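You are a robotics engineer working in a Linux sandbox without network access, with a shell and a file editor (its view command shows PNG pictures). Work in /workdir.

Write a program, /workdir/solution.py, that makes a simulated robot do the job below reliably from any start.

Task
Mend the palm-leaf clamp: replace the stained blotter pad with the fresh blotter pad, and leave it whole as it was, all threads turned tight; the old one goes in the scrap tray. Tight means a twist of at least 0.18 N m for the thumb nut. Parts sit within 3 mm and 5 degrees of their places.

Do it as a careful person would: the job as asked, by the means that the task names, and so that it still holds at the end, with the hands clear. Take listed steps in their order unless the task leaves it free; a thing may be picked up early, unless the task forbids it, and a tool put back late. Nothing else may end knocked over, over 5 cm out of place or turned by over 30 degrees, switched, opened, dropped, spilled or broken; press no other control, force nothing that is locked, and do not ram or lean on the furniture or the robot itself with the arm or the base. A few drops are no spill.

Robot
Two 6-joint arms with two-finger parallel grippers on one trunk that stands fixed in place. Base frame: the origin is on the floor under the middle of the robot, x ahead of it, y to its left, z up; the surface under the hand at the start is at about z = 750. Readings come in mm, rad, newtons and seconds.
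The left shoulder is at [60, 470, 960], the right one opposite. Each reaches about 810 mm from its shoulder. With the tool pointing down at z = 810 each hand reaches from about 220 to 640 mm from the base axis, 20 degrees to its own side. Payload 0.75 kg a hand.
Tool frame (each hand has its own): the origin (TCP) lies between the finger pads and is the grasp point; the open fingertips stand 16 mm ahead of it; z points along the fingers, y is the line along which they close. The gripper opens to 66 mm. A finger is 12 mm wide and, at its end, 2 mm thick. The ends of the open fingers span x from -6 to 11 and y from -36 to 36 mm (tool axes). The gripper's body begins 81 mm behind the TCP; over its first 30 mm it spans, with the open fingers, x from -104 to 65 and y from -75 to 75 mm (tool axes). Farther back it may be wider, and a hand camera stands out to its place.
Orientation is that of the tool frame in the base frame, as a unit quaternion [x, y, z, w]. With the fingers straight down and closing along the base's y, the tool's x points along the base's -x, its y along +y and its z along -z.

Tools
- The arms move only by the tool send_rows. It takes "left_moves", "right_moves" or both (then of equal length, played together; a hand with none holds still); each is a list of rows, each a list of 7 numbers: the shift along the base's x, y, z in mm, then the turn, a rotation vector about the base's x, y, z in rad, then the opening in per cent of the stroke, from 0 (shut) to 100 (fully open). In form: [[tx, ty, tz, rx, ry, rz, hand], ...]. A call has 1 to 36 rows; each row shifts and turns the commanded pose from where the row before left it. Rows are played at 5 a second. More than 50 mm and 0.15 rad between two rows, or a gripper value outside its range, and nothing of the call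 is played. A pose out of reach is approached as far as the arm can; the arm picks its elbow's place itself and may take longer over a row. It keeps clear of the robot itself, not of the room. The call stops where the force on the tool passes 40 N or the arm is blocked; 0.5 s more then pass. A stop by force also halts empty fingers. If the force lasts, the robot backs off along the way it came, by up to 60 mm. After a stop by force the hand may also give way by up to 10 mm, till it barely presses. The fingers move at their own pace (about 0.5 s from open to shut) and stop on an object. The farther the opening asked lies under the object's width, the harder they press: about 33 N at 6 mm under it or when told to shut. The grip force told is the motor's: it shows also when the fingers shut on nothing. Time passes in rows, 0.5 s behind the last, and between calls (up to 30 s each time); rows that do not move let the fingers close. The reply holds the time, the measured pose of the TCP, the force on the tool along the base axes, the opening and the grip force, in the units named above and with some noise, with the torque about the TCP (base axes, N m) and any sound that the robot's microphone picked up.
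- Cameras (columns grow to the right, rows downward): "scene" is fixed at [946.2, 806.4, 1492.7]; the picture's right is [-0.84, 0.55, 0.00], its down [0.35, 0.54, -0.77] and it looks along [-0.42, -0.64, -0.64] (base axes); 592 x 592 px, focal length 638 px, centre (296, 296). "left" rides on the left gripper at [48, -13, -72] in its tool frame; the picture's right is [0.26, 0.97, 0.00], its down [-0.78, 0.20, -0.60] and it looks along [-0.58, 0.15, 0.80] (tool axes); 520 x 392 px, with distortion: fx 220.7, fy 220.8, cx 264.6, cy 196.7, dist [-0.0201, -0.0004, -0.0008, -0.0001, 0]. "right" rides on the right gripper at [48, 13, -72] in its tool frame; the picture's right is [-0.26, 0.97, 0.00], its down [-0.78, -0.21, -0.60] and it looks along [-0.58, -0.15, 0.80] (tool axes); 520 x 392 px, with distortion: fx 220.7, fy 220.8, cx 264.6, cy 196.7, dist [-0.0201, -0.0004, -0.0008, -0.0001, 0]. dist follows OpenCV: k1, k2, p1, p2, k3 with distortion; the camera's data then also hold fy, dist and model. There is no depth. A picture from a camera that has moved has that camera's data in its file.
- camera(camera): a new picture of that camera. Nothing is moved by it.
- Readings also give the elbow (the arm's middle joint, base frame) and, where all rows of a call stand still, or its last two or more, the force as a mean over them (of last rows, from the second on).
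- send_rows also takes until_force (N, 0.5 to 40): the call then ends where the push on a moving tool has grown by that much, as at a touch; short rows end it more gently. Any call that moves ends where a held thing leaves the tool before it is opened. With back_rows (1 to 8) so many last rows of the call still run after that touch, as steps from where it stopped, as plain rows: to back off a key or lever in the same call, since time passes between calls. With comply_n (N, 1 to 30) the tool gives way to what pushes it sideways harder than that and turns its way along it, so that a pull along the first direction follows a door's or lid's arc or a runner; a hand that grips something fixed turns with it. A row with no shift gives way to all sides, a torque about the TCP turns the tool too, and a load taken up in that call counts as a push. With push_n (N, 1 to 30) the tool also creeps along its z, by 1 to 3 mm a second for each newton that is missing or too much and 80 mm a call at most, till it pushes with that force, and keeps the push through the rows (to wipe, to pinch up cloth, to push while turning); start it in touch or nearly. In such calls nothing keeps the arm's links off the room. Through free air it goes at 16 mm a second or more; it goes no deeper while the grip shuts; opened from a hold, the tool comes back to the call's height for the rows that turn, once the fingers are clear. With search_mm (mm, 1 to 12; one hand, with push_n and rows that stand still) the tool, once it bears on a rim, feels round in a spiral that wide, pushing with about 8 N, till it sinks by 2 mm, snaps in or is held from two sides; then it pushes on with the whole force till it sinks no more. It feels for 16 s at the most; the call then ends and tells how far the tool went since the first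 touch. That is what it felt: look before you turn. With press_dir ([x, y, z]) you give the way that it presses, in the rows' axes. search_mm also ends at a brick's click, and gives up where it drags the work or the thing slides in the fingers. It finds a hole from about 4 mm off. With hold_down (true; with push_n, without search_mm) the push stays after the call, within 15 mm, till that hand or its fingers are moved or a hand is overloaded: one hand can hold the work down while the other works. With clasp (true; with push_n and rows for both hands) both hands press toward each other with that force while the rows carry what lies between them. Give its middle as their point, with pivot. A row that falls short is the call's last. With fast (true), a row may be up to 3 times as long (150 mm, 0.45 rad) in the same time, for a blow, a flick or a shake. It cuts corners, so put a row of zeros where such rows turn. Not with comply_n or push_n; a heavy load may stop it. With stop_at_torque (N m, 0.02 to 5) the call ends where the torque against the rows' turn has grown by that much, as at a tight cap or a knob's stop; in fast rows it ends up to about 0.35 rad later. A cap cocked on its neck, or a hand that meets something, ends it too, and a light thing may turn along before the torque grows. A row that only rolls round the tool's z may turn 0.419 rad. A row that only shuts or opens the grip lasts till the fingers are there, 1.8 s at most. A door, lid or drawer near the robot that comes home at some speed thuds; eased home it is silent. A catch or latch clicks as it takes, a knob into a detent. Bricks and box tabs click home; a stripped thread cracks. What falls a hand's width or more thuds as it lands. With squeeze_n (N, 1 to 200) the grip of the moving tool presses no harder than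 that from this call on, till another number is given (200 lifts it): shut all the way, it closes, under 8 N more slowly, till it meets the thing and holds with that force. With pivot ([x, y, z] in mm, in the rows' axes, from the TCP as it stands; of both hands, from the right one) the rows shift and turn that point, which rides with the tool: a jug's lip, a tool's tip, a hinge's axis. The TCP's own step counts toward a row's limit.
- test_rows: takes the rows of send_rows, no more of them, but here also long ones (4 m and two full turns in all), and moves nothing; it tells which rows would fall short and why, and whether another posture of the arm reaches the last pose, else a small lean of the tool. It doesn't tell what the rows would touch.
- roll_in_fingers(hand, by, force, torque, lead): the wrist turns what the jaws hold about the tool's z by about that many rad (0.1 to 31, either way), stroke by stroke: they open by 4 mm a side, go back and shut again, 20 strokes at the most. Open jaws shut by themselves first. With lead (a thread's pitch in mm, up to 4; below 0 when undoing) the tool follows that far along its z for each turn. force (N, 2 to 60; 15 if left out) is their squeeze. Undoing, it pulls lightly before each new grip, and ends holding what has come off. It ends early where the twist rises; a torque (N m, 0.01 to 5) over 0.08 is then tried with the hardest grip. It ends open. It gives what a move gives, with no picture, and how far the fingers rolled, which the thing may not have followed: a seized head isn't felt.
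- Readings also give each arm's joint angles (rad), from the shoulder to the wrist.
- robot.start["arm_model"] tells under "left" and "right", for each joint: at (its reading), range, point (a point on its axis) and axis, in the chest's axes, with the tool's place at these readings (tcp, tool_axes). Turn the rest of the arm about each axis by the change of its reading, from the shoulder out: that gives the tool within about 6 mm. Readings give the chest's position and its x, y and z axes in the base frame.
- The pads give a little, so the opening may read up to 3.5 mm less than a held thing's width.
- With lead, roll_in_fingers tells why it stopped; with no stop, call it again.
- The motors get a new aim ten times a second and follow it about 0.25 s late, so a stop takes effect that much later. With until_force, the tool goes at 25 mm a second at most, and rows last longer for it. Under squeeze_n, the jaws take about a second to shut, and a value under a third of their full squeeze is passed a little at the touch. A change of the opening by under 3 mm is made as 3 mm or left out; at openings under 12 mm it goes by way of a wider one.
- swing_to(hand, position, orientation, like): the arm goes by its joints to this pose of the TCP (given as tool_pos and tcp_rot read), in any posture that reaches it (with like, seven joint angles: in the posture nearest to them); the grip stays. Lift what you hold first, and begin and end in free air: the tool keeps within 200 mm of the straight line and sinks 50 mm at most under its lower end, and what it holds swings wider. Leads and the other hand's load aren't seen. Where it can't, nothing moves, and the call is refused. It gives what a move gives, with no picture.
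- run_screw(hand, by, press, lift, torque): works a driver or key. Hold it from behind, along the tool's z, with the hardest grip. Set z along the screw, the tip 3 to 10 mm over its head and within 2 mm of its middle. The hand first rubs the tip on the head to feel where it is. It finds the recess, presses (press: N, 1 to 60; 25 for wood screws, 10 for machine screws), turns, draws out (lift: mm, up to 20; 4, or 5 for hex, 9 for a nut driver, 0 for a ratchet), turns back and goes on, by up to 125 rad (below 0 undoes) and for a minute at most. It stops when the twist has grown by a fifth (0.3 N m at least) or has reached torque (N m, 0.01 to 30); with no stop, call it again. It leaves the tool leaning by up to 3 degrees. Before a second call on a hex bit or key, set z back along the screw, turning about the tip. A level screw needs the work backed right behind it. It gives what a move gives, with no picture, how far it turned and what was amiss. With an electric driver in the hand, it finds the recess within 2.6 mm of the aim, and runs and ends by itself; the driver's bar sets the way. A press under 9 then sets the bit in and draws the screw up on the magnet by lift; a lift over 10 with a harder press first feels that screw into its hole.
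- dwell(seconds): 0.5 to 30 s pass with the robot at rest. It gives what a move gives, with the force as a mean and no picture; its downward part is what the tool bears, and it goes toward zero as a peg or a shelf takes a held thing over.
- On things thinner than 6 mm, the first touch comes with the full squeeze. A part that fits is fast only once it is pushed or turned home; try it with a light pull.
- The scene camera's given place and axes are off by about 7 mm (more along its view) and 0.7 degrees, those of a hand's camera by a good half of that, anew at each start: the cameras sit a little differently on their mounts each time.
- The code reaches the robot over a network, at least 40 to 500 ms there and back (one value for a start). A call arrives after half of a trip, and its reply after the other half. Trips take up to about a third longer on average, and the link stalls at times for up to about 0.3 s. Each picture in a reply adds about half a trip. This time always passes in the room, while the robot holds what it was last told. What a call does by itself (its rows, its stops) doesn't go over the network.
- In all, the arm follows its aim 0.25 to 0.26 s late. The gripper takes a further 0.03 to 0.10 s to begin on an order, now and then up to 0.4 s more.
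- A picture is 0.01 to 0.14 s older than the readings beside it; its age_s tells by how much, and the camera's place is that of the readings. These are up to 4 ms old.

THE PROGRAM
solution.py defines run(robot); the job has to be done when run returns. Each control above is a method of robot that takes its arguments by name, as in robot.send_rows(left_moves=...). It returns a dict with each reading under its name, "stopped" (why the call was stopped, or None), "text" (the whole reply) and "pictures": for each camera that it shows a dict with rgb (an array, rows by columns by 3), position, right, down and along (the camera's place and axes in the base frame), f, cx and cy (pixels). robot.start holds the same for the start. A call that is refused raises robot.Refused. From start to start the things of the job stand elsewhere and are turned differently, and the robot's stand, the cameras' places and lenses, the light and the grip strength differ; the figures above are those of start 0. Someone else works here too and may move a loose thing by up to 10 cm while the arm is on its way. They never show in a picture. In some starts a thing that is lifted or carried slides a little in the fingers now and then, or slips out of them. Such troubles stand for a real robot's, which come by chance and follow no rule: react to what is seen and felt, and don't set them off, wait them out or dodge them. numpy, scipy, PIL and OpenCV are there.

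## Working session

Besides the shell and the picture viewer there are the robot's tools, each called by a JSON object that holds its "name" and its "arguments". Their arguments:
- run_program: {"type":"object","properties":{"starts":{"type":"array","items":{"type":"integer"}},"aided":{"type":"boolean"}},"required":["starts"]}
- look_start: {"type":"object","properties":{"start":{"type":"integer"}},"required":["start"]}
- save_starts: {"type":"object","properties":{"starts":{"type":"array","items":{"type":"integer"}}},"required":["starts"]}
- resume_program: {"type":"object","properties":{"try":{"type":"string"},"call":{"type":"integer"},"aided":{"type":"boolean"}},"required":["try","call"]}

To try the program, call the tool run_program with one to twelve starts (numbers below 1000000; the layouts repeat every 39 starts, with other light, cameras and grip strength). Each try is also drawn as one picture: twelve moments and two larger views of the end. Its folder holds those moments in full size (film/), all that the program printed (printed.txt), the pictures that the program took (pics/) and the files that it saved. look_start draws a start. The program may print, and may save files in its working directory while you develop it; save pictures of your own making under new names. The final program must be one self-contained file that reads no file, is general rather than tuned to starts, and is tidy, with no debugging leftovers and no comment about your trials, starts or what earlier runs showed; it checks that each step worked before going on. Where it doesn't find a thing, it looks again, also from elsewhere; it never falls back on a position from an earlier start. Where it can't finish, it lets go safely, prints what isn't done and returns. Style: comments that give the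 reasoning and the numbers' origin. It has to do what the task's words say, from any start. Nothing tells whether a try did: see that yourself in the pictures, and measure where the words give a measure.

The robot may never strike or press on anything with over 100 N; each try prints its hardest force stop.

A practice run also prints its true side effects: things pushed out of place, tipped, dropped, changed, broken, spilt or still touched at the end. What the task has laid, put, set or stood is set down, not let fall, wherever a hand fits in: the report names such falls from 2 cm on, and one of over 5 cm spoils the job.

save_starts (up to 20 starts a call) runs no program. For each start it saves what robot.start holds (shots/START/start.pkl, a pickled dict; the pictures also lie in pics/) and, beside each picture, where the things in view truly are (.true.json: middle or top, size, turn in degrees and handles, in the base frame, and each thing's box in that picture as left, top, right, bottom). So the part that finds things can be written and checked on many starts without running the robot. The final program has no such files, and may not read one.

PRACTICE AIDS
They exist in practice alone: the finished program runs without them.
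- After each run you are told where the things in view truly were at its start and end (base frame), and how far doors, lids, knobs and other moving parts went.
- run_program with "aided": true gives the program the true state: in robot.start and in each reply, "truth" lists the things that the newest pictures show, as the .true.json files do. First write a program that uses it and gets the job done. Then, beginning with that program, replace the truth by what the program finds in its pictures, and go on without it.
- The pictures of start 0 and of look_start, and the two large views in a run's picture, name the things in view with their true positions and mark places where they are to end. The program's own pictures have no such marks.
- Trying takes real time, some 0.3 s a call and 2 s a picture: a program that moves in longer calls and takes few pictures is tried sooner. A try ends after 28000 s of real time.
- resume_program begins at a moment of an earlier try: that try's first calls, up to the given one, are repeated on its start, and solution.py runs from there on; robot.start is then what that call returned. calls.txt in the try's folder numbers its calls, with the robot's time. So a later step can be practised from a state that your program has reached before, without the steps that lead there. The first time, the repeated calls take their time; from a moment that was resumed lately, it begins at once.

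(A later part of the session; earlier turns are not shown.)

```bash
cd /workdir; cat dev/p3_arm.py
```

```text
# ---------------------------------------------------------------- one arm

JOINTS = [0, 1, 3, 4, 5, 6]     # the third joint in the readings never moves
MATCHED = 0.72                  # the score of a true fit; one that has slid along a plate gets about 0.6
BLOCKED = 12.0                  # N upward; friction alone reads up to 5 on the way down
HELD_FAST = 10.0                # N downward; friction alone reads up to 8 on the way up

# Points on the open hand in the tool frame.  At five places along z, the rows give its back, its front
# (with the camera) and its outer side.
HAND_PROFILE = np.array([(-81, -104, 65, 75), (-70, -41, 65, 72), (-55, -30, 24, 66), (-25, -16, 18, 55), (TIP, -6, 11, 36)])
HAND = np.array([(x, y, z) for z in np.linspace(-81, TIP, 20)
                 for back, front, outer in [[np.interp(z, HAND_PROFILE[:, 0], column) for column in HAND_PROFILE.T[1:]]]
                 for x in np.linspace(back, front, 9) for y in (-outer, -STROKE / 2, STROKE / 2, outer)])


def camera_pose(picture):
    axes = np.array([picture["right"], picture["down"], picture["along"]]).T
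    return pose(Rotation.from_matrix(axes).as_matrix(), picture["position"])


class Lag:
    """What each joint lags behind its command: a sag, which changes with the hand's lever about the
    joint, and friction against its last motion.  A Kalman filter for each joint learns all three."""

    def __init__(self):
        self.numbers = np.array([[0.0, 0.018, 0.006, 0.0, 0.0, 0.0], np.zeros(6),
                                 [0.002, 0.013, 0.007, 0.0035, 0.005, 0.003]]).T
        self.doubt = np.array([np.diag([0.005, 0.02, 0.25 * friction]) ** 2 for friction in self.numbers[:, 2]])

    @staticmethod
    def terms(lever, drag):
        return np.c_[np.ones(6), lever, -drag]

    def at(self, lever, drag):
        return (self.numbers * self.terms(lever, drag)).sum(1)

    def blur(self, distance):
        """What the model leaves out changes by about 0.002 rad over 200 mm."""
        self.doubt[:, 0, 0] += 0.002 ** 2 * (0.1 + distance / 200)

    def learn(self, lever, drag, miss, noise):
        terms = self.terms(lever, drag)
        spread = np.einsum("jab,jb->ja", self.doubt, terms)
        gain = spread / ((spread * terms).sum(1) + noise ** 2)[:, None]
        self.numbers += gain * np.clip(miss, -0.015, 0.015)[:, None]    # more is no friction, but a touch
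        self.doubt -= gain[:, :, None] * spread[:, None, :]


class Arm:
    """Poses given to and by an arm are true ones: its readings, put right by what its camera saw."""

    def __init__(self, robot, name, placed):
        self.robot, self.name = robot, name
        self.placed = placed                        # the things on the table
        self.side = 1 if name == "left" else -1
        self.heading = -self.side * np.pi / 2       # its camera looks toward the other arm
        self.reply = start = robot.start
        model, chest = start["arm_model"][name], np.array(start["chest position"])
        axes = np.array(model["axis"])[JOINTS]
        self.axes = axes / np.linalg.norm(axes, axis=1)[:, None]
        self.points = np.array(model["point"])[JOINTS] + chest
        self.zero, self.ranges = np.array(model["at"])[JOINTS], np.array(model["range"])[JOINTS]
        self.home = pose(Rotation.from_matrix(np.array(model["tool_axes"]).T).as_matrix(), model["tcp"] + chest)
        self.shoulder = self.points[1]
        self.given_mount = self.mount = inverse(self.home) @ camera_pose(start["pictures"][name])
        self.error, self.doubt = self.unseen()      # true less read joint angles; their covariance
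        self.watched = None                         # the last pose seen, which self.doubt then also covers
        self.looked_from = self.home
        self.lag = Lag()
        self.drag = np.zeros(6)                     # which way each joint last moved, -1 to 1
        self.command = self.home
        self.adrift = True                          # self.command is only roughly known
        self.opening = STROKE
        self.held, self.hold = None, None           # the thing in the fingers and its pose in the tool frame

    # ---- kinematics

    def forward(self, joints, jacobian=False):
        T, axes, points = np.eye(4), [], []
        for axis, point, angle in zip(self.axes, self.points, joints - self.zero):
            axes.append(T[:3, :3] @ axis)
            points.append(apply(T, point))
            R = rot(axis * angle)
            T = T @ pose(R, point - R @ point)
        T = T @ self.home
        if jacobian:
            return T, np.vstack([np.cross(axes, T[:3, 3] - np.array(points)).T, np.array(axes).T])
        return T

    def lever(self, joints):
        """The hand's level distance from each joint's axis, beyond that at the start, in metres."""
        return (self.forward(joints, True)[1][2] - self.forward(self.zero, True)[1][2]) / 1000

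    def stretch(self, T):
        return np.linalg.norm(T[:3, 3] - WRIST * T[:3, 2] - self.shoulder)

    def solve(self, T, joints, limit=FULL_REACH):
        """Joint angles near the given ones for the pose, which is drawn in if it lies too far out."""
        arm = T[:3, 3] - WRIST * T[:3, 2] - self.shoulder
        T = pose(p=arm * min(0.0, limit / np.linalg.norm(arm) - 1)) @ T
        for _ in range(40):
            now, J = self.forward(joints, True)
            step = np.linalg.solve(J, np.r_[T[:3, 3] - now[:3, 3], rotvec(T[:3, :3] @ now[:3, :3].T)])
            size = np.abs(step).max()
            joints = joints + step * min(1.0, 0.3 / (size + 1e-12))
            if size < 1e-5:
                break
        return joints

    def reaches(self, T):
        """Whether the arm can take the pose; the hand's roll has a full turn, and is left out."""
        if not LEAST_REACH - 15 < self.stretch(T) < FULL_REACH:
            return False
        joints = self.path([T], np.inf, self.zero)[-1]
        return np.all((np.abs(joints - self.ranges.mean(1)) < np.ptp(self.ranges, axis=1) / 2 - 0.08)[:5])

    def leaning(self, point, heading, ahead, most=0.7, reach=EASY_REACH):
        """The most upright hand pose at the point that is in easy reach, or None."""
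        for lean in np.arange(0, most + 1e-6, 0.002):
            T = hand_pose(point, heading, lean, ahead)
            if self.stretch(T) <= reach:
                return T
        return None

    # ---- readings

    def reading(self):
        turn = Rotation.from_quat(self.reply[self.name + "_tcp_rot"])
        return pose(turn.as_matrix(), self.reply[self.name + "_tool_pos"])

    def read_joints(self, T=None):
        """The joint readings are rounded to 0.6 mm at the hand, so they are refined from the pose."""
        rounded = np.array(self.reply[self.name + "_joint angles"])[JOINTS]
        return self.solve(self.reading() if T is None else T, rounded, np.inf)

    def joints(self):
        return self.read_joints() + self.error

    def tool(self):
        return self.forward(self.joints())

    def miss(self, T):
        """How far the hand is from the pose: to the side, and upward."""
        x, y, z = self.tool()[:3, 3] - T[:3, 3]
        return np.hypot(x, y), z

    def gap(self):
        return self.reply[self.name + "_finger_gap"]

    def push(self):
        return self.reply[self.name + "_ft_force"][2]

    def torque(self):
        return self.reply[self.name + "_moment"][2]

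    def held_pose(self):
        return self.tool() @ self.hold

    def grips(self, thing):
        return thing.narrowest() - 4.5 < self.gap() < thing.width + 2       # the pads give up to 3.5 mm

    # ---- motion

    def send(self, poses, **options):
        """Play commanded poses, one row each unless a row would be too long."""
        rows = []
        for T in poses:
            shift, turn = T[:3, 3] - self.command[:3, 3], rotvec(T[:3, :3] @ self.command[:3, :3].T)
            rolls = np.linalg.norm(shift) < 1.0 and np.linalg.norm(np.cross(turn, T[:3, 2])) < 0.005
            count = int(max(np.linalg.norm(shift) / 48, np.linalg.norm(turn) / (0.41 if rolls else 0.145))) + 1
            # The robot plays a row to 0.1 mm and 0.01 degrees, so the command is tracked in those steps.
            shift, turn = np.round(shift / count, 1), np.radians(np.round(np.degrees(turn / count), 2))
            rows += [[*shift.tolist(), *turn.tolist(), 100 * self.opening / STROKE]] * count
            self.command = pose(rot(count * turn) @ self.command[:3, :3], self.command[:3, 3] + count * shift)
        for first in range(0, len(rows), 36):
            self.reply = self.robot.send_rows(**{self.name + "_moves": rows[first:first + 36]}, **options)
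            if self.reply["stopped"]:
                self.command, self.adrift = self.reading(), True
                raise Mishap(f"the {self.name} arm was stopped ({self.reply['stopped']})")

    def lead(self, joints, drag):
        """The command under which the joints come to rest at these true angles."""
        return self.forward(joints - self.error - self.lag.at(self.lever(joints), drag))

    def follow(self, path, noise=None, settle=False):
        """Go through true joint angles.  With a noise, the way should be free, and the miss at the end
        is learnt from.  To settle, the lead for friction is taken out again, or the joints creep on."""
        start, last, run, poses = self.tool(), self.joints(), np.zeros(6), []
        for joints in path:
            step, last = joints - last, joints
            run = np.where(step * run >= 0, run + step, step)
            self.drag = np.clip(self.drag + step / 0.002, -1, 1)
            poses.append(self.lead(joints, self.drag))
        self.send(poses + [poses[-1], self.lead(last, 0.3 * self.drag)] * settle)
        self.lag.blur(apart(start, self.tool())[0])
        if noise and self.push() > BLOCKED:
            raise Mishap(f"something is in the way of the {self.name} hand")
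        if noise and not self.adrift:
            if apart(self.forward(last), self.tool())[0] > 13:      # friction makes up to 8 mm
                self.lag, self.adrift = Lag(), True
                raise Mishap(f"the {self.name} hand doesn't get where it is sent")
            # A joint that went under 0.009 rad one way may still be stuck.
            self.lag.learn(self.lever(last), self.drag, self.joints() - last, np.where(np.abs(run) > 0.009, noise, 1))
        if settle:
            self.drag *= 0.3

    def path(self, poses, step, joints):
        """Joint angles along straight lines from the given ones through the poses."""
        path, A = [], self.forward(joints)
        for B in poses:
            distance, angle = apart(A, B)
            count = int(max(distance / step, angle / 0.125)) + 1
            for k in range(1, count + 1):
                joints = self.solve(between(A, B, k / count), joints)
                path.append(joints)
            A = B
        return path

    def move(self, *poses, step=30.0, touch=False):
        self.follow(self.path(poses, step, self.joints()), None if touch else 0.005)

    def rise(self, height, step=10.0, touch=False):
        self.move(raised(self.tool(), height), step=step, touch=touch)

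    def come_down(self, T, further=0.0, touch=False):
        """Back off upward, come down to the pose and go further down without a halt.  Every joint
        arrives from the same side each time, so the miss repeats, to 0.002 rad, and can be learnt away."""
        joints = self.solve(T, self.joints())
        rate = np.linalg.solve(self.forward(joints, True)[1], [0, 0, -1.0, 0, 0, 0])
        way = np.where(np.abs(rate) > 4e-4, np.sign(rate), 1.0)
        back = way * np.maximum(12 * np.abs(rate), [0.008, 0.014, 0.014, 0.012, 0.012, 0.012])
        path = [joints - share * back for share in (1.3, 1.3, 1.3, 1.0, 0.7, 0.45, 0.2, 0.0)]
        if further:
            path += self.path([raised(T, -further)], 2.0, joints)
        self.follow(path, None if touch else 0.002, settle=True)

    def aim(self, T, within):
        """Come down to the pose until the arm hits it."""
        for _ in range(5):
            self.come_down(T)
            aside, above = self.miss(T)
            if aside < within and abs(above) < 1.5:
                break

    def sweep(self, poses):
        """Turn on the spot, from the first pose through the others.  Joints that have nothing to do in
        this are left in the middle of their friction, where they neither creep nor push the work."""
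        joints, commands = self.solve(poses[0], self.joints()), []
        for T in poses[1:]:
            before, joints = joints, self.solve(T, joints)
            self.drag = np.sign(joints - before) * (np.abs(joints - before) > 5e-4)
            commands.append(self.lead(joints, self.drag))
        self.send(commands)

    def wipe(self, shift):
        """From just over a thing, press on it and pull it along.  The robot itself keeps up the push,
        and so changes the command's height."""
        start, height = self.command, self.reading()[2, 3]
        self.adrift = True
        self.send([start] * 8 + [pose(p=share * shift) @ start for share in np.linspace(0, 1, 25)],
                  push_n=4, press_dir=[0, 0, -1])
        self.command = raised(self.command, self.reading()[2, 3] - height)

    def slide(self, shift):
        """Lead the soft arm ever further, till it has drawn what it grips over the table by the shift."""
        start, lead = self.tool(), np.zeros(3)
        for _ in range(10):
            rest = shift - (self.tool() - start)[:3, 3] * (1, 1, 0)
            if rest @ shift < 0.2 * np.linalg.norm(shift):
                break
            lead += rest * 2.5 / max(np.linalg.norm(rest), 1.5)
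            self.move(pose(p=lead) @ start, touch=True)

    def relax(self):
        """Stop pressing, and stay."""
        self.drag *= 0.3
        self.send([self.lead(self.joints(), self.drag)])

    def swing(self, T):
        """Only a swing, which needs free air, sets the commanded pose to a known one."""
        joints = self.solve(T, self.joints())
        T = self.lead(joints, np.zeros(6))
        self.reply = self.robot.swing_to(hand=self.name, position=T[:3, 3].tolist(),
                                         orientation=Rotation.from_matrix(T[:3, :3]).as_quat().tolist(),
                                         like=np.insert(joints - self.error, 2, 0.0).tolist())
        if self.reply["stopped"]:
            self.command = self.reading()
            raise Mishap(f"the {self.name} arm was stopped ({self.reply['stopped']})")
        self.command, self.adrift = T, False

    def fingers(self, opening):
        self.opening = float(np.clip(opening, 0, STROKE))
        self.send([self.command])

    def grip(self, thing):
        """Shut on the thing with the full force, which comes 6 mm under its width."""
        self.fingers(thing.narrowest() - 11)
        if not self.grips(thing):
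            raise Mishap(f"the fingers shut to {self.gap():.1f} mm instead of on the {thing.name}")

    def release(self, thing):
        """Open only a little while the fingers are down among other things."""
        self.relax()
        self.fingers(thing.width + 22)
        self.held = None

    def withdraw(self):
        self.rise(45)
        if self.opening < STROKE:
            self.fingers(STROKE)

    # ---- sight

    def unseen(self):
        """The joints' errors before anything is seen: they turn the hand by degrees, but shift it by a few mm only."""
        joints = self.solve(hand_pose((400, 100 * self.side, TABLE + 100), self.heading), self.zero)
        shifts = self.forward(joints, True)[1][:3] / np.array([[5.0], [5.0], [2.5]])
        return np.zeros(6), np.linalg.inv(np.eye(6) / 0.04 ** 2 + shifts.T @ shifts)

    def view(self, picture=None):
        picture = picture or self.robot.camera(camera=self.name)["pictures"][self.name]
        view = View(picture, self.read_joints(camera_pose(picture) @ inverse(self.given_mount)), self.gap())
        for side in (-1, 1):
            view.cover(apply(inverse(self.mount), (FINGER_HULL + (0, view.gap / 2, 0)) * (1, side, 1)))
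        return view

    def camera(self, view):
        return self.forward(view.joints + self.error) @ self.mount

    def expect(self, thing, guess, view, still):
        """The covariance of the joint errors and of the thing's pose, before it is looked for at the guess."""
        doubt = np.zeros((12, 12))
        doubt[:6, :6] = self.doubt[:6, :6]
        height = 4.0 if isinstance(thing, Nut) else 25 if thing.askew else 0.1      # a nut's height on its thread is open
        tilt = 0.2 if thing.askew else 0.001
        doubt[6:, 6:] = np.diag([20, 20, height, tilt, tilt, 0.2]) ** 2
        doubt[6:9, 6:9] = guess[:3, :3].T @ doubt[6:9, 6:9] @ guess[:3, :3]
        if still and self.watched is thing.pose:
            doubt = self.doubt.copy()
        elif still:     # the other arm saw it, and this one takes over that arm's measure of the table
            doubt[6:, 6:] = np.diag([2, 2, 0.1, 0.001, 0.001, 0.01]) ** 2
        # The errors change with the posture, by about 0.001 rad over 100 mm or a quarter turn.
        distance, angle = apart(self.forward(view.joints), self.looked_from)
        doubt[:6, :6] += np.eye(6) * 0.001 ** 2 * (0.2 + distance / 100 + angle / 1.5)
        return doubt

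    def guesses(self, thing, view, around, radius, turn):
        """Poses to begin a fit from.  A thing that has fallen may lie on any of the others."""
        count = 0 if isinstance(thing, Nut) else int(turn / 0.06)
        yaws = (np.pi / 2 if thing.pose is None else yaw_of(thing.pose)) + 0.06 * np.arange(-count, count + 1)
        if not thing.askew:     # a mostly hidden thing gives no patch, so its last pose is tried as well
            patches = candidates(view, self.camera(view), thing, thing.rest, around, radius, yaws)
            return [guess for _, guess in patches] + [thing.pose] * (thing.pose is not None)
        others = self.others(thing)
        levels = {5 * round((other.pose[2, 3] + other.face()[4]) / 5) for other in others if not isinstance(other, (Nut, Tray))}
        levels |= {TABLE, TABLE + 25} if isinstance(thing, Plate) else {TABLE}      # a plate may lean
        patches = [patch for level in levels for patch in candidates(view, self.camera(view), thing, level, around, radius, yaws)]
        patches.sort(key=lambda patch: -patch[0] - thing.could_be_seen(patch[1], self.camera(view)[:3, 3], others))
        return [thing.pose] + [raised(P @ attitude, P[2, 3] - thing.foot(P @ attitude))
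                               for _, P in patches[:3] for attitude in thing.attitudes()]

    def others(self, thing):
        return [other for other in self.placed if other is not thing and other.pose is not None]

    def locate(self, thing, radius=15.0, turn=0.12, still=False, view=None, around=None):
        """Look for the thing within the radius of where it was.  That it lies flat at a known
        height also tells how the hand truly stands, and if it has lain still since it was
        last seen, so does its shift in the picture: a Kalman filter on joint errors and pose."""
        view = view or self.view()
        if self.held:
            view.cover(apply(inverse(self.mount) @ self.hold, self.held.hull()))
        if thing.askew and thing.twin:
            view.cover(apply(inverse(self.camera(view)) @ thing.twin.pose, thing.twin.hull()))
        sightings = []
        for guess in self.guesses(thing, view, thing.pose[:2, 3] if around is None else around, radius, turn):
            origin = thing.pose if still else guess
            prior = np.linalg.inv(self.expect(thing, origin, view, still))

            def place(x):
                return inverse(self.forward(view.joints + self.error + x[:6]) @ self.mount) @ origin @ twist(x[6:])

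            x = np.r_[np.zeros(6), untwist(inverse(origin) @ guess)]
            expected = None if thing.pose is None or thing.askew else np.r_[x[:6], untwist(inverse(origin) @ thing.pose)]
            x, information, score = match(view, thing, place, x, prior, expected)
            T = origin @ twist(x[6:])
            if thing.askew and score > MATCHED:     # with height and tilt open, a fair fit may be a false one
                vague = np.diag(np.linalg.inv(information[6:, 6:]))[:3].max() > 3.0 ** 2
                score -= 0.11 + 0.12 * vague + 0.12 * (not thing.could_be_seen(T, self.camera(view)[:3, 3], self.others(thing)))
            twin = thing.twin and np.all(np.abs(thing.twin.pose[:3, 3] - T[:3, 3]) < (20, 20, 7))
            if score > MATCHED and x @ prior @ x < 200 and not twin:
                # Upside down, a nut shows all the edges of an upright one, and more.
                sightings.append((score + 0.06 * (T[2, 2] < -0.9), T, x[:6], information))
                if not thing.askew or guess is thing.pose and score > 0.8 and radius < 20:
                    break
        if sightings:
            _, T, error, information = max(sightings, key=lambda sighting: sighting[0])
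            thing.pose = T if T[2, 2] < np.cos(0.05) else flat(*T[:3, 3], yaw_of(T))
            self.error = self.error + error
            self.doubt, self.watched = np.linalg.inv(information), thing.pose
            self.looked_from = self.forward(view.joints)
        return bool(sightings)

    def check_hold(self):
        """See how the held thing sits in the fingers: it may slide in them, and pitch about the pads.
        Tells whether it was made out."""
        thing = self.held
        if not self.grips(thing):
            raise Mishap(f"the {thing.name} has left the fingers")
        nut = isinstance(thing, Nut)
        prior = np.diag(1 / np.array([6, 6, 2, 0.02, 0.02, 0.001] if nut else [10, 1.5, 3, 0.02, 0.08, 0.015]) ** 2)
        view, pads, fits = self.view(), pose(self.hold[:3, :3], (0, 0, TIP - 4)), []
        for sag, pitch in ((0, 0), (4, 0), (0, -0.12), (0, 0.12), (0, -0.25), (0, 0.25)):
            def hold(x):
                return pads @ twist(x + (0, 0, -sag, 0, pitch, 0)) @ inverse(pads) @ self.hold

            x, _, score = match(view, thing, lambda x: inverse(self.mount) @ hold(x), np.zeros(6), prior, np.zeros(6))
            fits.append((score - 0.005 * sag - 0.2 * abs(pitch), hold(x)))
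            if fits[-1][0] > 0.88:
                break
        score, best = max(fits, key=lambda f: f[0])
        if score > MATCHED:
            self.hold = best
        return score > MATCHED
```

```bash
cd /workdir; sed -n 1,420p dev/p4_job.py
```

```text
# ---------------------------------------------------------------- the job

# Where a hand looks round from (x, y toward its own side, lean); high enough to pass over the leaflet.
LOOKOUTS = [(330, 130, 0.26), (230, 60, 0.0), (230, 280, 0.0), (420, 200, 0.26), (340, 300, 0.26), (330, 20, 0.26)]
LOOKOUT_HEIGHT = TABLE + 290
# The table in front of the robot, as a grid on which free room is sought.
GRID_X, GRID_Y = np.arange(205, 600, 5.0), np.arange(-450, 455, 5.0)
# A post's chamfer catches what is within 1.8 mm, and its shoulder, 9 mm further down, lets pass what is
# within 1 mm.  After three straight tries, aims 1.1 mm to each side are tried.
AIMS = [(0, 0)] * 3 + [(1.1 * np.cos(a), 1.1 * np.sin(a)) for a in 2 * np.pi / 3 * np.array([0, 1, 2, 0.5, 1.5, 2.5])]
# Ways to take a plate, best first: how far short of its middle, the greatest lean and the greatest reach.
# From 20 mm the camera sees both holes; nearer the end the hand reaches farther, or gets past a neighbour.
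GRASPS = [(20, 0, 588), (20, 0.3, 580), (40, 0.5, 580), (-15, 0.3, 580), (60, 0.6, 585), (-50, 0.3, 580), (85, 0.7, 592)]
# Ways to take a loose nut, best first: the share of the arm's own heading, and the lean.
NUT_GRASPS = [(1, 0.0), (0, 0.0), (0.5, 0.0), (0, 0.25), (0.5, 0.25), (1, 0.25), (1.5, 0.0), (0, 0.45), (2, 0.0)]
# Ways to press on a plate, likewise; the share of the heading counts from straight across the plate.
PRESSES = [(0, 0.0), (0, 0.25), (0, -0.25), (0, 0.45), (0, -0.45), (2, 0.0), (2, 0.25)]
LEANS = (-0.55, 0.8)    # beyond these the hand's back or its camera would come within 20 mm of the table
TIGHT = 0.25            # N m: the 0.18 asked for and twice the noise of 0.03; the fingers slip at about 0.35
TIGHT_ENOUGH = 0.21     # N m, where they slip sooner
SEAT_STIFFNESS = 0.28   # N m for each rad that a seated nut is turned on
WRIST_FRICTION = 0.08   # N m, till it has been measured
TRIES = 6               # of each step


class Job:
    def __init__(self, robot):
        self.robot = robot
        self.mishaps = (Mishap, robot.Refused, ValueError)      # the last from a fit without a solution
        self.stained = Plate("stained pad", "green", 50, 10)
        self.fresh = Plate("fresh pad", "white", 50, 10)
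        below = [Plate("bottom pad", "white", 50, 10), Plate("dark bundle", "wood", 50, 13)]
        above = [Plate("pale bundle", "yellow", 50, 13), Plate("top pad", "white", 50, 10),
                 Plate("board", "red", 54, 16)]
        self.nuts = [Nut("left nut", POST_AT), Nut("right nut", -POST_AT)]
        for a, b in (self.nuts, (self.fresh, above[1])):
            a.twin, b.twin = b, a
        self.clamp = Clamp(below + [self.stained] + above, list(self.nuts))
        self.tray = Tray("scrap tray", "blue", *TRAY)
        self.placed = [self.clamp, self.tray, self.fresh]       # all that is neither held nor on the clamp
        self.arms = [Arm(robot, name, self.placed) for name in ("left", "right")]
        self.pile = []                  # the plates that lie on each other, from the table up
        self.lost = None                # a thing that isn't where it was
        self.blocked = None             # the grid, with 1 where the table isn't bare
        self.leaflet = None             # the same, with 1 only where the tall leaflet stands
        self.origin = None              # where the clamp stood, and how the arm stood that saw it there
        self.lanes = []                 # boxes round where the plates will be laid
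        self.shunned = []               # places where something went wrong with a load
        self.active = self.arms[0]      # the arm that is out over the table
        self.worker = None              # the arm that handles the plates at the clamp
        self.steps = [("find the clamp, the tray and the fresh pad", self.survey)]
        self.steps += [(f"take the {nut.name} off", self.take_nut_off, nut) for nut in self.nuts]
        self.steps += [(f"take the {plate.name} off", self.pile_up, plate) for plate in above[::-1]]
        self.steps += [("put the stained pad into the scrap tray", self.scrap, self.stained)]
        self.steps += [(f"put the {plate.name} on", self.put_plate_on, plate) for plate in [self.fresh] + above]
        self.steps += [(f"screw the {nut.name} tight", self.put_nut_on, nut) for nut in self.nuts]
        self.steps += [("set the clamp straight and look it over", self.finish)]

    # ---- getting about

    def nearest(self, point):
        """The arm whose shoulder is nearer; the left if it is a near thing."""
        return self.arms[0] if point[1] > -12 else self.arms[1]

    def other(self, arm):
        return self.arms[arm is self.arms[0]]

    def park(self, arm):
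        self.travel(arm, hand_pose((230, 330 * arm.side, TABLE + 240), arm.heading / 2))

    def clearance(self, arm, T):
        """The height of the TCP at which hand and load, placed as in T, pass 15 mm over all that is known."""
        points, hand = apply(T, [(x, y, TIP + 4) for x in (-50, 50) for y in (-55, 55)]), apply(T, HAND)
        points[:, 2] = T[2, 3] - TIP - 4
        if arm.held:
            points = np.vstack([points, apply(T @ arm.hold, arm.held.corners())])
        low, high = points.min(0) - 15, points.max(0) + 15
        lift = TABLE + NUT_HEIGHT - low[2]
        for thing in self.placed:
            if thing.pose is not None:
                box = apply(thing.pose, thing.corners())
                if np.all(box.min(0)[:2] < high[:2]) and np.all(box.max(0)[:2] > low[:2]):
                    lift = max(lift, box[:, 2].max() - low[2])
                over = np.all((hand > box.min(0) - 15)[:, :2] & (hand < box.max(0) + 15)[:, :2], 1)     # where it leans
                lift = np.max(box[:, 2].max() + 15 - hand[over, 2], initial=lift)
        return T[2, 3] + lift

    def travel(self, arm, T):
        """Go round by the corner nearest to the robot and farthest from the leaflet, which stands
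        to the clamp's left.  A load is carried low, so that it wouldn't fall far.  Only one arm
        is out at a time; the other waits high up on its own side."""
        if self.active is not arm:
            self.park(self.active)
        self.active = arm
        A = arm.tool()
        route = np.array([A[:2, 3], np.minimum(A[:2, 3], T[:2, 3]), T[:2, 3]])
        marks = np.r_[0, np.cumsum(np.linalg.norm(np.diff(route, axis=0), axis=1) + 1e-6)]
        # A half turn of the hand has to go by way of the middle of the wrist's range.
        halfway = between(A, T, 0.5) if apart(A, T)[1] < 2.5 else hand_pose(A[:3, 3], arm.heading)
        poses = []
        for share in np.linspace(0, 1, int(marks[-1] / 25) + 3):
            poses.append(between(A, halfway, 2 * share) if share < 0.5 else between(halfway, T, 2 * share - 1))
            poses[-1][:2, 3] = [np.interp(share * marks[-1], marks, route[:, k]) for k in (0, 1)]
        needed = [self.clearance(arm, P) for P in poses]
        for k, P in enumerate(poses):
            P[2, 3] = max(needed[max(k - 2, 0):k + 3]) if arm.held else max(*needed, A[2, 3], T[2, 3])
        poses[0][2, 3] = max(poses[0][2, 3], A[2, 3])
        if arm.adrift:
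            arm.move(raised(poses[0], 10))
            arm.swing(raised(poses[0], 10))
        arm.move(*poses, T)

    def lookout(self, arm, x, y, lean):
        self.travel(arm, hand_pose((x, y * arm.side, LOOKOUT_HEIGHT), 0.0, lean))
        return arm.view()

    # ---- finding things

    def search(self, thing, arms):
        """Look for the thing from one lookout after the other, beginning near where it was."""
        for arm in arms:
            spots = LOOKOUTS
            if thing.pose is not None:
                spots = sorted(spots, key=lambda s: np.hypot(s[0] + 400 * s[2] - thing.pose[0, 3],
                                                             s[1] * arm.side - thing.pose[1, 3]))
            for x, y, lean in spots:
                view = self.lookout(arm, x, y, lean)
                if arm.locate(thing, 250, np.pi / 2, view=view, around=(x + 50 + 300 * lean, y * arm.side)):
                    return
        raise Failure(f"the {thing.name} can't be found")

    def calibrate(self, arm):
        """Three views of the clamp from different sides tell the errors of all the arm's joints.
        A view that doesn't bear out the earlier ones throws doubt on those."""
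        agreeing = 0
        for back, aside, height, heading in [(60, 30, 210, 0.0), (70, 70, 170, 0.7), (0, 60, 165, 1.0)] * 3:
            point = self.clamp.pose[:3, 3] + (-back, min(aside, 30) if arm.side > 0 else -aside - 30, height)
            self.travel(arm, hand_pose(point, heading * arm.heading))
            agreeing = agreeing + 1 if arm.locate(self.clamp, 60, 0.2, still=agreeing > 0) else 0
            if agreeing >= 3 and heading == 1:
                return
            if not agreeing:
                arm.error, arm.doubt = arm.unseen()
        raise Mishap("the views of the clamp don't agree")

    def survey(self):
        for arm in self.arms:
            views = [arm.view(arm.robot.start["pictures"][arm.name])]
            for share in (0.6, 0.3, 0.0):       # each turn gives the fingers another background
                arm.swing(hand_pose((260, 250 * arm.side, LOOKOUT_HEIGHT), share * arm.heading, 0.1))
                views.append(arm.view())
            arm.mount = find_mount(views, arm.given_mount)
        self.search(self.clamp, self.arms)
        self.worker = self.nearest(self.clamp.pose[:3, 3])
        self.calibrate(self.worker)
        self.origin = self.clamp.pose, self.worker.tool(), self.worker.error
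        views = [(self.worker, self.lookout(self.worker, *spot)) for spot in LOOKOUTS[:3]]
        helper = self.other(self.worker)
        for spot in (LOOKOUTS[5], LOOKOUTS[1], LOOKOUTS[0]):
            views.append((helper, self.lookout(helper, *spot)))
            helper.locate(self.clamp, 80, 0.25, still=True, view=views[-1][1])
        self.clamp.pose = self.origin[0]
        self.clamp.place_parts()
        for thing in (self.tray, self.fresh):
            self.search(thing, self.arms[::-1])
        bare = np.max([view.from_above("wood", arm.camera(view), GRID_X, GRID_Y, TABLE) for arm, view in views], 0)
        self.blocked = cv2.morphologyEx((bare <= 0).astype("f4"), cv2.MORPH_OPEN, np.ones((2, 2)))     # knots and glints
        # The leaflet is what lies beyond the bare strip in front, past the clamp's left end.
        beyond = (GRID_Y[:, None] > self.clamp.pose[1, 3] + BED[0] / 2 + 15) & (np.cumsum(self.blocked == 0, 1) > 6)
        self.leaflet = cv2.morphologyEx(self.blocked * beyond, cv2.MORPH_OPEN, np.ones((7, 7)))
        self.lanes = self.lane(self.passing_spot(self.stained))
        self.lanes += self.lane(self.pile_spot(self.stained))

    def free_spot(self, thing, wish, arms, reserved=()):
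        """Room for the thing and the fingers: nearest to the wish (from the clamp's middle), in easy reach
        of these arms, and where the gripper's body (75 mm) clears the robot's stand and a nut on the clamp
        (14 mm).  What is better avoided, such as the reserved boxes, has a price in mm of way."""
        x, y = np.meshgrid(GRID_X, GRID_Y)
        half = np.array([thing.width, thing.length]) / 2
        wish = self.clamp.pose[:2, 3] + wish
        cost = np.hypot(x - wish[0], y - wish[1])
        # The hand's side passes over 10 mm of the leaflet's sloping front; at a nut it may lean toward it.
        hand = (65, 105 if isinstance(thing, Plate) else 150)
        for grid, size, price in ((self.blocked, half + (20, 12), 3e4), (self.leaflet, hand, 4e3)):
            cost += price * cv2.blur(grid, tuple(2 * (np.array(size) // 5).astype(int) + 1), borderType=cv2.BORDER_REPLICATE)
        boxes = list(reserved) + [(point[None], (20, 20), 100) for point in self.shunned]
        for other in self.placed:
            if other not in (thing, self.clamp):
                box = apply(other.pose, other.corners())[:, :2]
                beside = 22 if isinstance(thing, Plate) and not isinstance(other, Nut) else 6
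                boxes += [(box, (3, 3), np.inf), (box, (beside, 16), 1500)]
        for box, margin, price in boxes:
            low, high = box.min(0) - half - margin, box.max(0) + half + margin
            cost[(x > low[0]) & (x < high[0]) & (y > low[1]) & (y < high[1])] += price
        cost[(x > self.clamp.pose[0, 3] - 97) | (x < STAND[0] + 85)] = np.inf
        for arm in arms:
            reach = np.hypot(x - arm.shoulder[0], y - arm.shoulder[1])
            cost[(reach > EASY_REACH - 15) | (reach < LEAST_REACH + thing.length / 10)] = np.inf
        best = np.unravel_index(cost.argmin(), cost.shape)
        if cost[best] > 6000:
            raise Failure(f"there is no room on the table for the {thing.name}")
        return flat(x[best], y[best], TABLE, np.pi / 2)

    @staticmethod
    def lane(P):
        """What to reserve for a plate at P: its own room, and that of the fingers at its middle."""
        return [(P[None, :2, 3], (35, 140), 3000), (P[None, :2, 3], (51, 45), 150)]

    def passing_spot(self, plate):
        """Where both arms reach."""
        return self.free_spot(plate, (-150, -45 * self.worker.side - self.clamp.pose[1, 3]), self.arms)

    def pile_spot(self, plate):
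        return self.free_spot(plate, (-150, 100 * self.worker.side), [self.worker], self.lanes[:2])

    def nut_spot(self, arm, nut):
        """In reach of the arm that will put it on, out of the lanes, and if it can be, not where a plate
        would land that slipped on its way from the posts."""
        owner = self.nearest(self.clamp.at(nut.post, 0, 0)[:3, 3])
        landing = self.clamp.pose[None, :2, 3], (120, 130), 130
        return self.free_spot(nut, (-110, 110 * owner.side), [arm, owner], self.lanes + [landing])

    def tipping_spot(self, arm, nut):
        """Where the hand has room to lean fully either way."""
        for aside in (0, 30, -30, 60, -60, 100, 150):
            for back in (140, 170, 115, 200):
                spot = self.free_spot(nut, (-back, aside * arm.side), [arm])
                if all(self.has_room(arm, nut.grasp(arm.heading, lean, spot), nut, 10) for lean in LEANS):
                    return spot
        raise Mishap(f"there is no room to tip the {nut.name} up")

    def has_room(self, arm, G, thing, spare=0):
        """Whether the open hand can get to G, and there is clear of all but the thing, with so much to
        spare at its sides.  The last 4 mm of the fingers may come close to what the thing lies on."""
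        points = apply(G, HAND + spare * np.sign(HAND) * (1, 1, 0))[HAND[:, 2] < TIP - 4]
        rows = np.searchsorted(GRID_Y[:-1], points[:, 1] - 10)
        columns = np.searchsorted(GRID_X[:-1], points[:, 0] - 0.35 * (points[:, 2] - TABLE))
        return (points[:, 2].min() > TABLE - 2 and not np.all(points[:, ::2] < STAND, 1).any()
                and not self.leaflet[rows, columns].any() and not any(other.meets(points).any() for other in arm.others(thing))
                and arm.reaches(G))

    def see(self, arm, thing):
        """Look at a thing from where the hand stands; someone may have moved it by 100 mm."""
        if not (arm.locate(thing) or arm.locate(thing, 130, np.pi / 2)):
            self.lost = thing
            raise Mishap(f"the {thing.name} isn't where it was")

    def close_in(self, arm, thing, hover, within):
        """Bring the hand to hover(), which depends on the thing's pose, looking again at each stage."""
        for attempt in range(7):
            near = attempt > 0 and arm.miss(hover())[0] < 15 and apart(arm.tool(), hover())[1] < 0.2
            if near:
                arm.aim(hover(), within)
            else:
                self.travel(arm, raised(hover(), 45))
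            self.see(arm, thing)
            aside, above = arm.miss(hover())
            if near and aside < 2 * within and abs(above) < 2.5:
                return
        raise Mishap(f"the hand doesn't come to rest over the {thing.name}")

    # ---- carrying

    def strike_off(self, thing):
        for group in (self.clamp.plates, self.clamp.nuts, self.placed, self.pile):
            if thing in group:
                group.remove(thing)

    def lift(self, arm, thing):
        self.strike_off(thing)
        arm.held, arm.hold = thing, inverse(arm.tool()) @ thing.pose
        arm.hold[1, 3] = 0.0        # the fingers centre it
        arm.rise(max(15, self.clearance(arm, arm.tool()) - arm.tool()[2, 3]), 5.0, touch=True)
        arm.check_hold()

    def placing(self, arm, P):
        """The hand's pose that puts what it holds at P; a plate, which way round suits the arm."""
        turns = (0, np.pi) if isinstance(arm.held, Plate) else (0,)
        return max([P @ flat(0, 0, 0, turn) @ inverse(arm.hold) for turn in turns], key=lambda T: arm.side * T[1, 0])

    def set_down(self, arm, P, mark=None):
        """Lay the held thing at P, or at P in the frame of a mark that is looked at on the way."""
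        thing, gap = arm.held, mark.height + 3 if mark else 12.0

        def place():
            return P if mark is None else mark.pose @ P

        def hover():
            return raised(self.placing(arm, place()), gap)

        if mark:    # from straight above the load would hide it
            self.travel(arm, pose(p=(-100, 0, 15)) @ hover())
            self.see(arm, mark)
        self.travel(arm, raised(hover(), 15))
        arm.check_hold()
        arm.aim(hover(), 2.0)
        if mark:
            self.see(arm, mark)
        arm.come_down(hover(), gap + 1.5, touch=True)
        thing.rest, thing.pose = place()[2, 3], arm.held_pose()
        if thing.pose[2, 3] > thing.rest + 6:
            raise Mishap(f"the {thing.name} doesn't get down")
        arm.release(thing)
        thing.askew &= isinstance(thing, Nut)       # a nut may topple, and has yet to be seen upright
        if not thing.askew:
            thing.pose = flat(*thing.pose[:2, 3], thing.rest, yaw_of(thing.pose))
        self.placed.append(thing)
        arm.withdraw()
        self.see(arm, thing)

    def put_aside(self, arm):
        """Lay the held thing on a free spot; a nut as nearly upright as the hand can lean."""
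        thing = arm.held
        if isinstance(thing, Plate):
            return self.set_down(arm, self.free_spot(thing, (-150, -45 * arm.side - self.clamp.pose[1, 3]), [arm]))
        spot = (self.nut_spot if arm.held_pose()[2, 2] > 0.95 else self.tipping_spot)(arm, thing)
        lean = np.clip(np.arctan2(-arm.hold[0, 2], -arm.hold[2, 2]), *LEANS)
        P = hand_pose(np.zeros(3), arm.heading, lean) @ arm.hold
        P[:3, 3] += spot[:3, 3] - (*apply(P, 8 * UP)[:2], thing.foot(P))
        self.set_down(arm, P)

    # ---- plates

    def plate_grasp(self, arm, plate, P, ways=GRASPS):
        """Where the hand takes the plate if it lies at P, or None if there is no way to.  The fingertips
        stay well over what the plate lies on; leaning, their corner dips by 7 mm x sine."""
        heading = yaw_of(P) + np.pi * np.round((0.85 * arm.heading - yaw_of(P)) / np.pi)
        for offset, most, reach in ways:
            point = P[:3, 3] - offset * np.array([np.cos(heading), np.sin(heading), 0])
            G = arm.leaning(point + 0.4 * plate.height * UP, heading, TIP, most, reach)
            if G is not None and P[2, 2] > 0.7:
                G = P @ inverse(flat(*P[:3, 3], yaw_of(P))) @ raised(G, 7 * np.hypot(*G[:2, 2]))
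                if P[2, 3] > TABLE + POST_TOP or plate in self.clamp.plates or self.has_room(arm, G, plate):
                    return G
        return None

    def pull_clear(self, arm, plate, lead):
        """Where the fingers can't get round a plate, they press on it and pull it sideways, by as much as
        they need and the soft arm's lead.  The hand stands across the plate and leans to where there is room."""
        heading = (yaw_of(plate.pose) % np.pi) - np.pi / 2
        across = np.array([np.cos(heading), np.sin(heading), 0])

        def hover():
            sine, cosine = np.abs(plate.pose[2, 1:3]) + 1e-6
            point = plate.middle() + (min(plate.width / sine, plate.height / cosine) / 2 + 8) * UP
            for spare in (20, 10, 0):
                for turn, lean in PRESSES:
                    G = hand_pose(point, heading + turn * arm.heading, lean, TIP)
                    if self.has_room(arm, G, plate, spare):
                        return G
            raise Mishap(f"the hand can't get at the {plate.name}")

        def frees(way):
            P = flat(*(plate.middle() + way * across)[:2], TABLE, yaw_of(plate.pose))
            return self.plate_grasp(arm, plate, P) is not None

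        self.travel(arm, raised(hover(), 45))
        arm.locate(plate)       # from here the fingers may hide too much of it, and the last sight will do
        arm.come_down(hover())
        toward_lane = 30 * np.sign(self.clamp.pose[0, 3] - 140 - plate.pose[0, 3])
        way = next(filter(frees, sorted(range(-65, 70, 10), key=abs)), toward_lane)
        arm.wipe((way + np.sign(way) * lead) * across)
        arm.rise(60, touch=True)
        self.find_again(plate)

    def take_plate(self, arm, plate):
        gap = 0.6 * plate.height + 4.5      # hovering so, the fingertips are 4.5 mm over the plate

        def grasp():
            self.clamp.place_parts()
            G = self.plate_grasp(arm, plate, plate.pose)
            if G is None:
                raise Mishap(f"the {arm.name} hand can't get round the {plate.name}")
            return G

        for lead in (20, 20, 30, 30):
            if plate in self.placed and self.plate_grasp(arm, plate, plate.pose) is None:
                self.pull_clear(arm, plate, lead)
        self.close_in(arm, self.clamp if plate in self.clamp.plates else plate, lambda: raised(grasp(), gap), 1.0)
        # Too deep, the fingers would take the plate below as well; they may still sink as they shut.
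        margin = 0.4 * plate.height - 2
        for _ in range(5):
            arm.come_down(raised(grasp(), gap), gap)
            aside, above = arm.miss(grasp())
            if aside < 2.5 and abs(above) < margin:
                arm.grip(plate)
                if arm.miss(grasp())[1] > -margin - 0.3:
                    return self.lift(arm, plate)
                arm.fingers(STROKE)
        raise Mishap(f"the fingers don't come to rest beside the {plate.name}")

    def bring_near(self, arm, plate):
        """A plate that this arm can't take in the best way is first laid where it can."""
        if self.plate_grasp(arm, plate, plate.pose, GRASPS[:1]) is None:
            helper = self.nearest(plate.pose[:3, 3])
            self.take_plate(helper, plate)
            self.set_down(helper, self.passing_spot(plate))

    def sight_posts(self, arm, hover):
        """What the hand holds hides the posts, so they are sighted beforehand, from the very pose in
        which it will be put on.  Gives the arm's joint errors as they are there."""
        last = None
        for attempt in range(6):
            if attempt == 0 or arm.miss(hover())[0] > 15:
                self.travel(arm, raised(hover(), 30))
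            else:
                arm.move(raised(hover(), 8), hover(), step=8.0)
            view = arm.view()
            if not arm.locate(self.clamp, view=view):
                self.see(arm, self.clamp)
                continue
            self.clamp.pose = on_posts(view, arm.camera(view), self.clamp)
            read = arm.forward(view.joints) @ inverse(arm.forward(view.joints + arm.error)) @ self.clamp.pose
            posts = apply(read, [(x, 0, POST_TOP) for x in self.clamp.bare_posts()])
            if last is not None and np.abs(posts - last)[:, :2].max() < 1.0:
                return arm.error.copy()
            last = posts
        raise Mishap("the posts aren't seen clearly")
```

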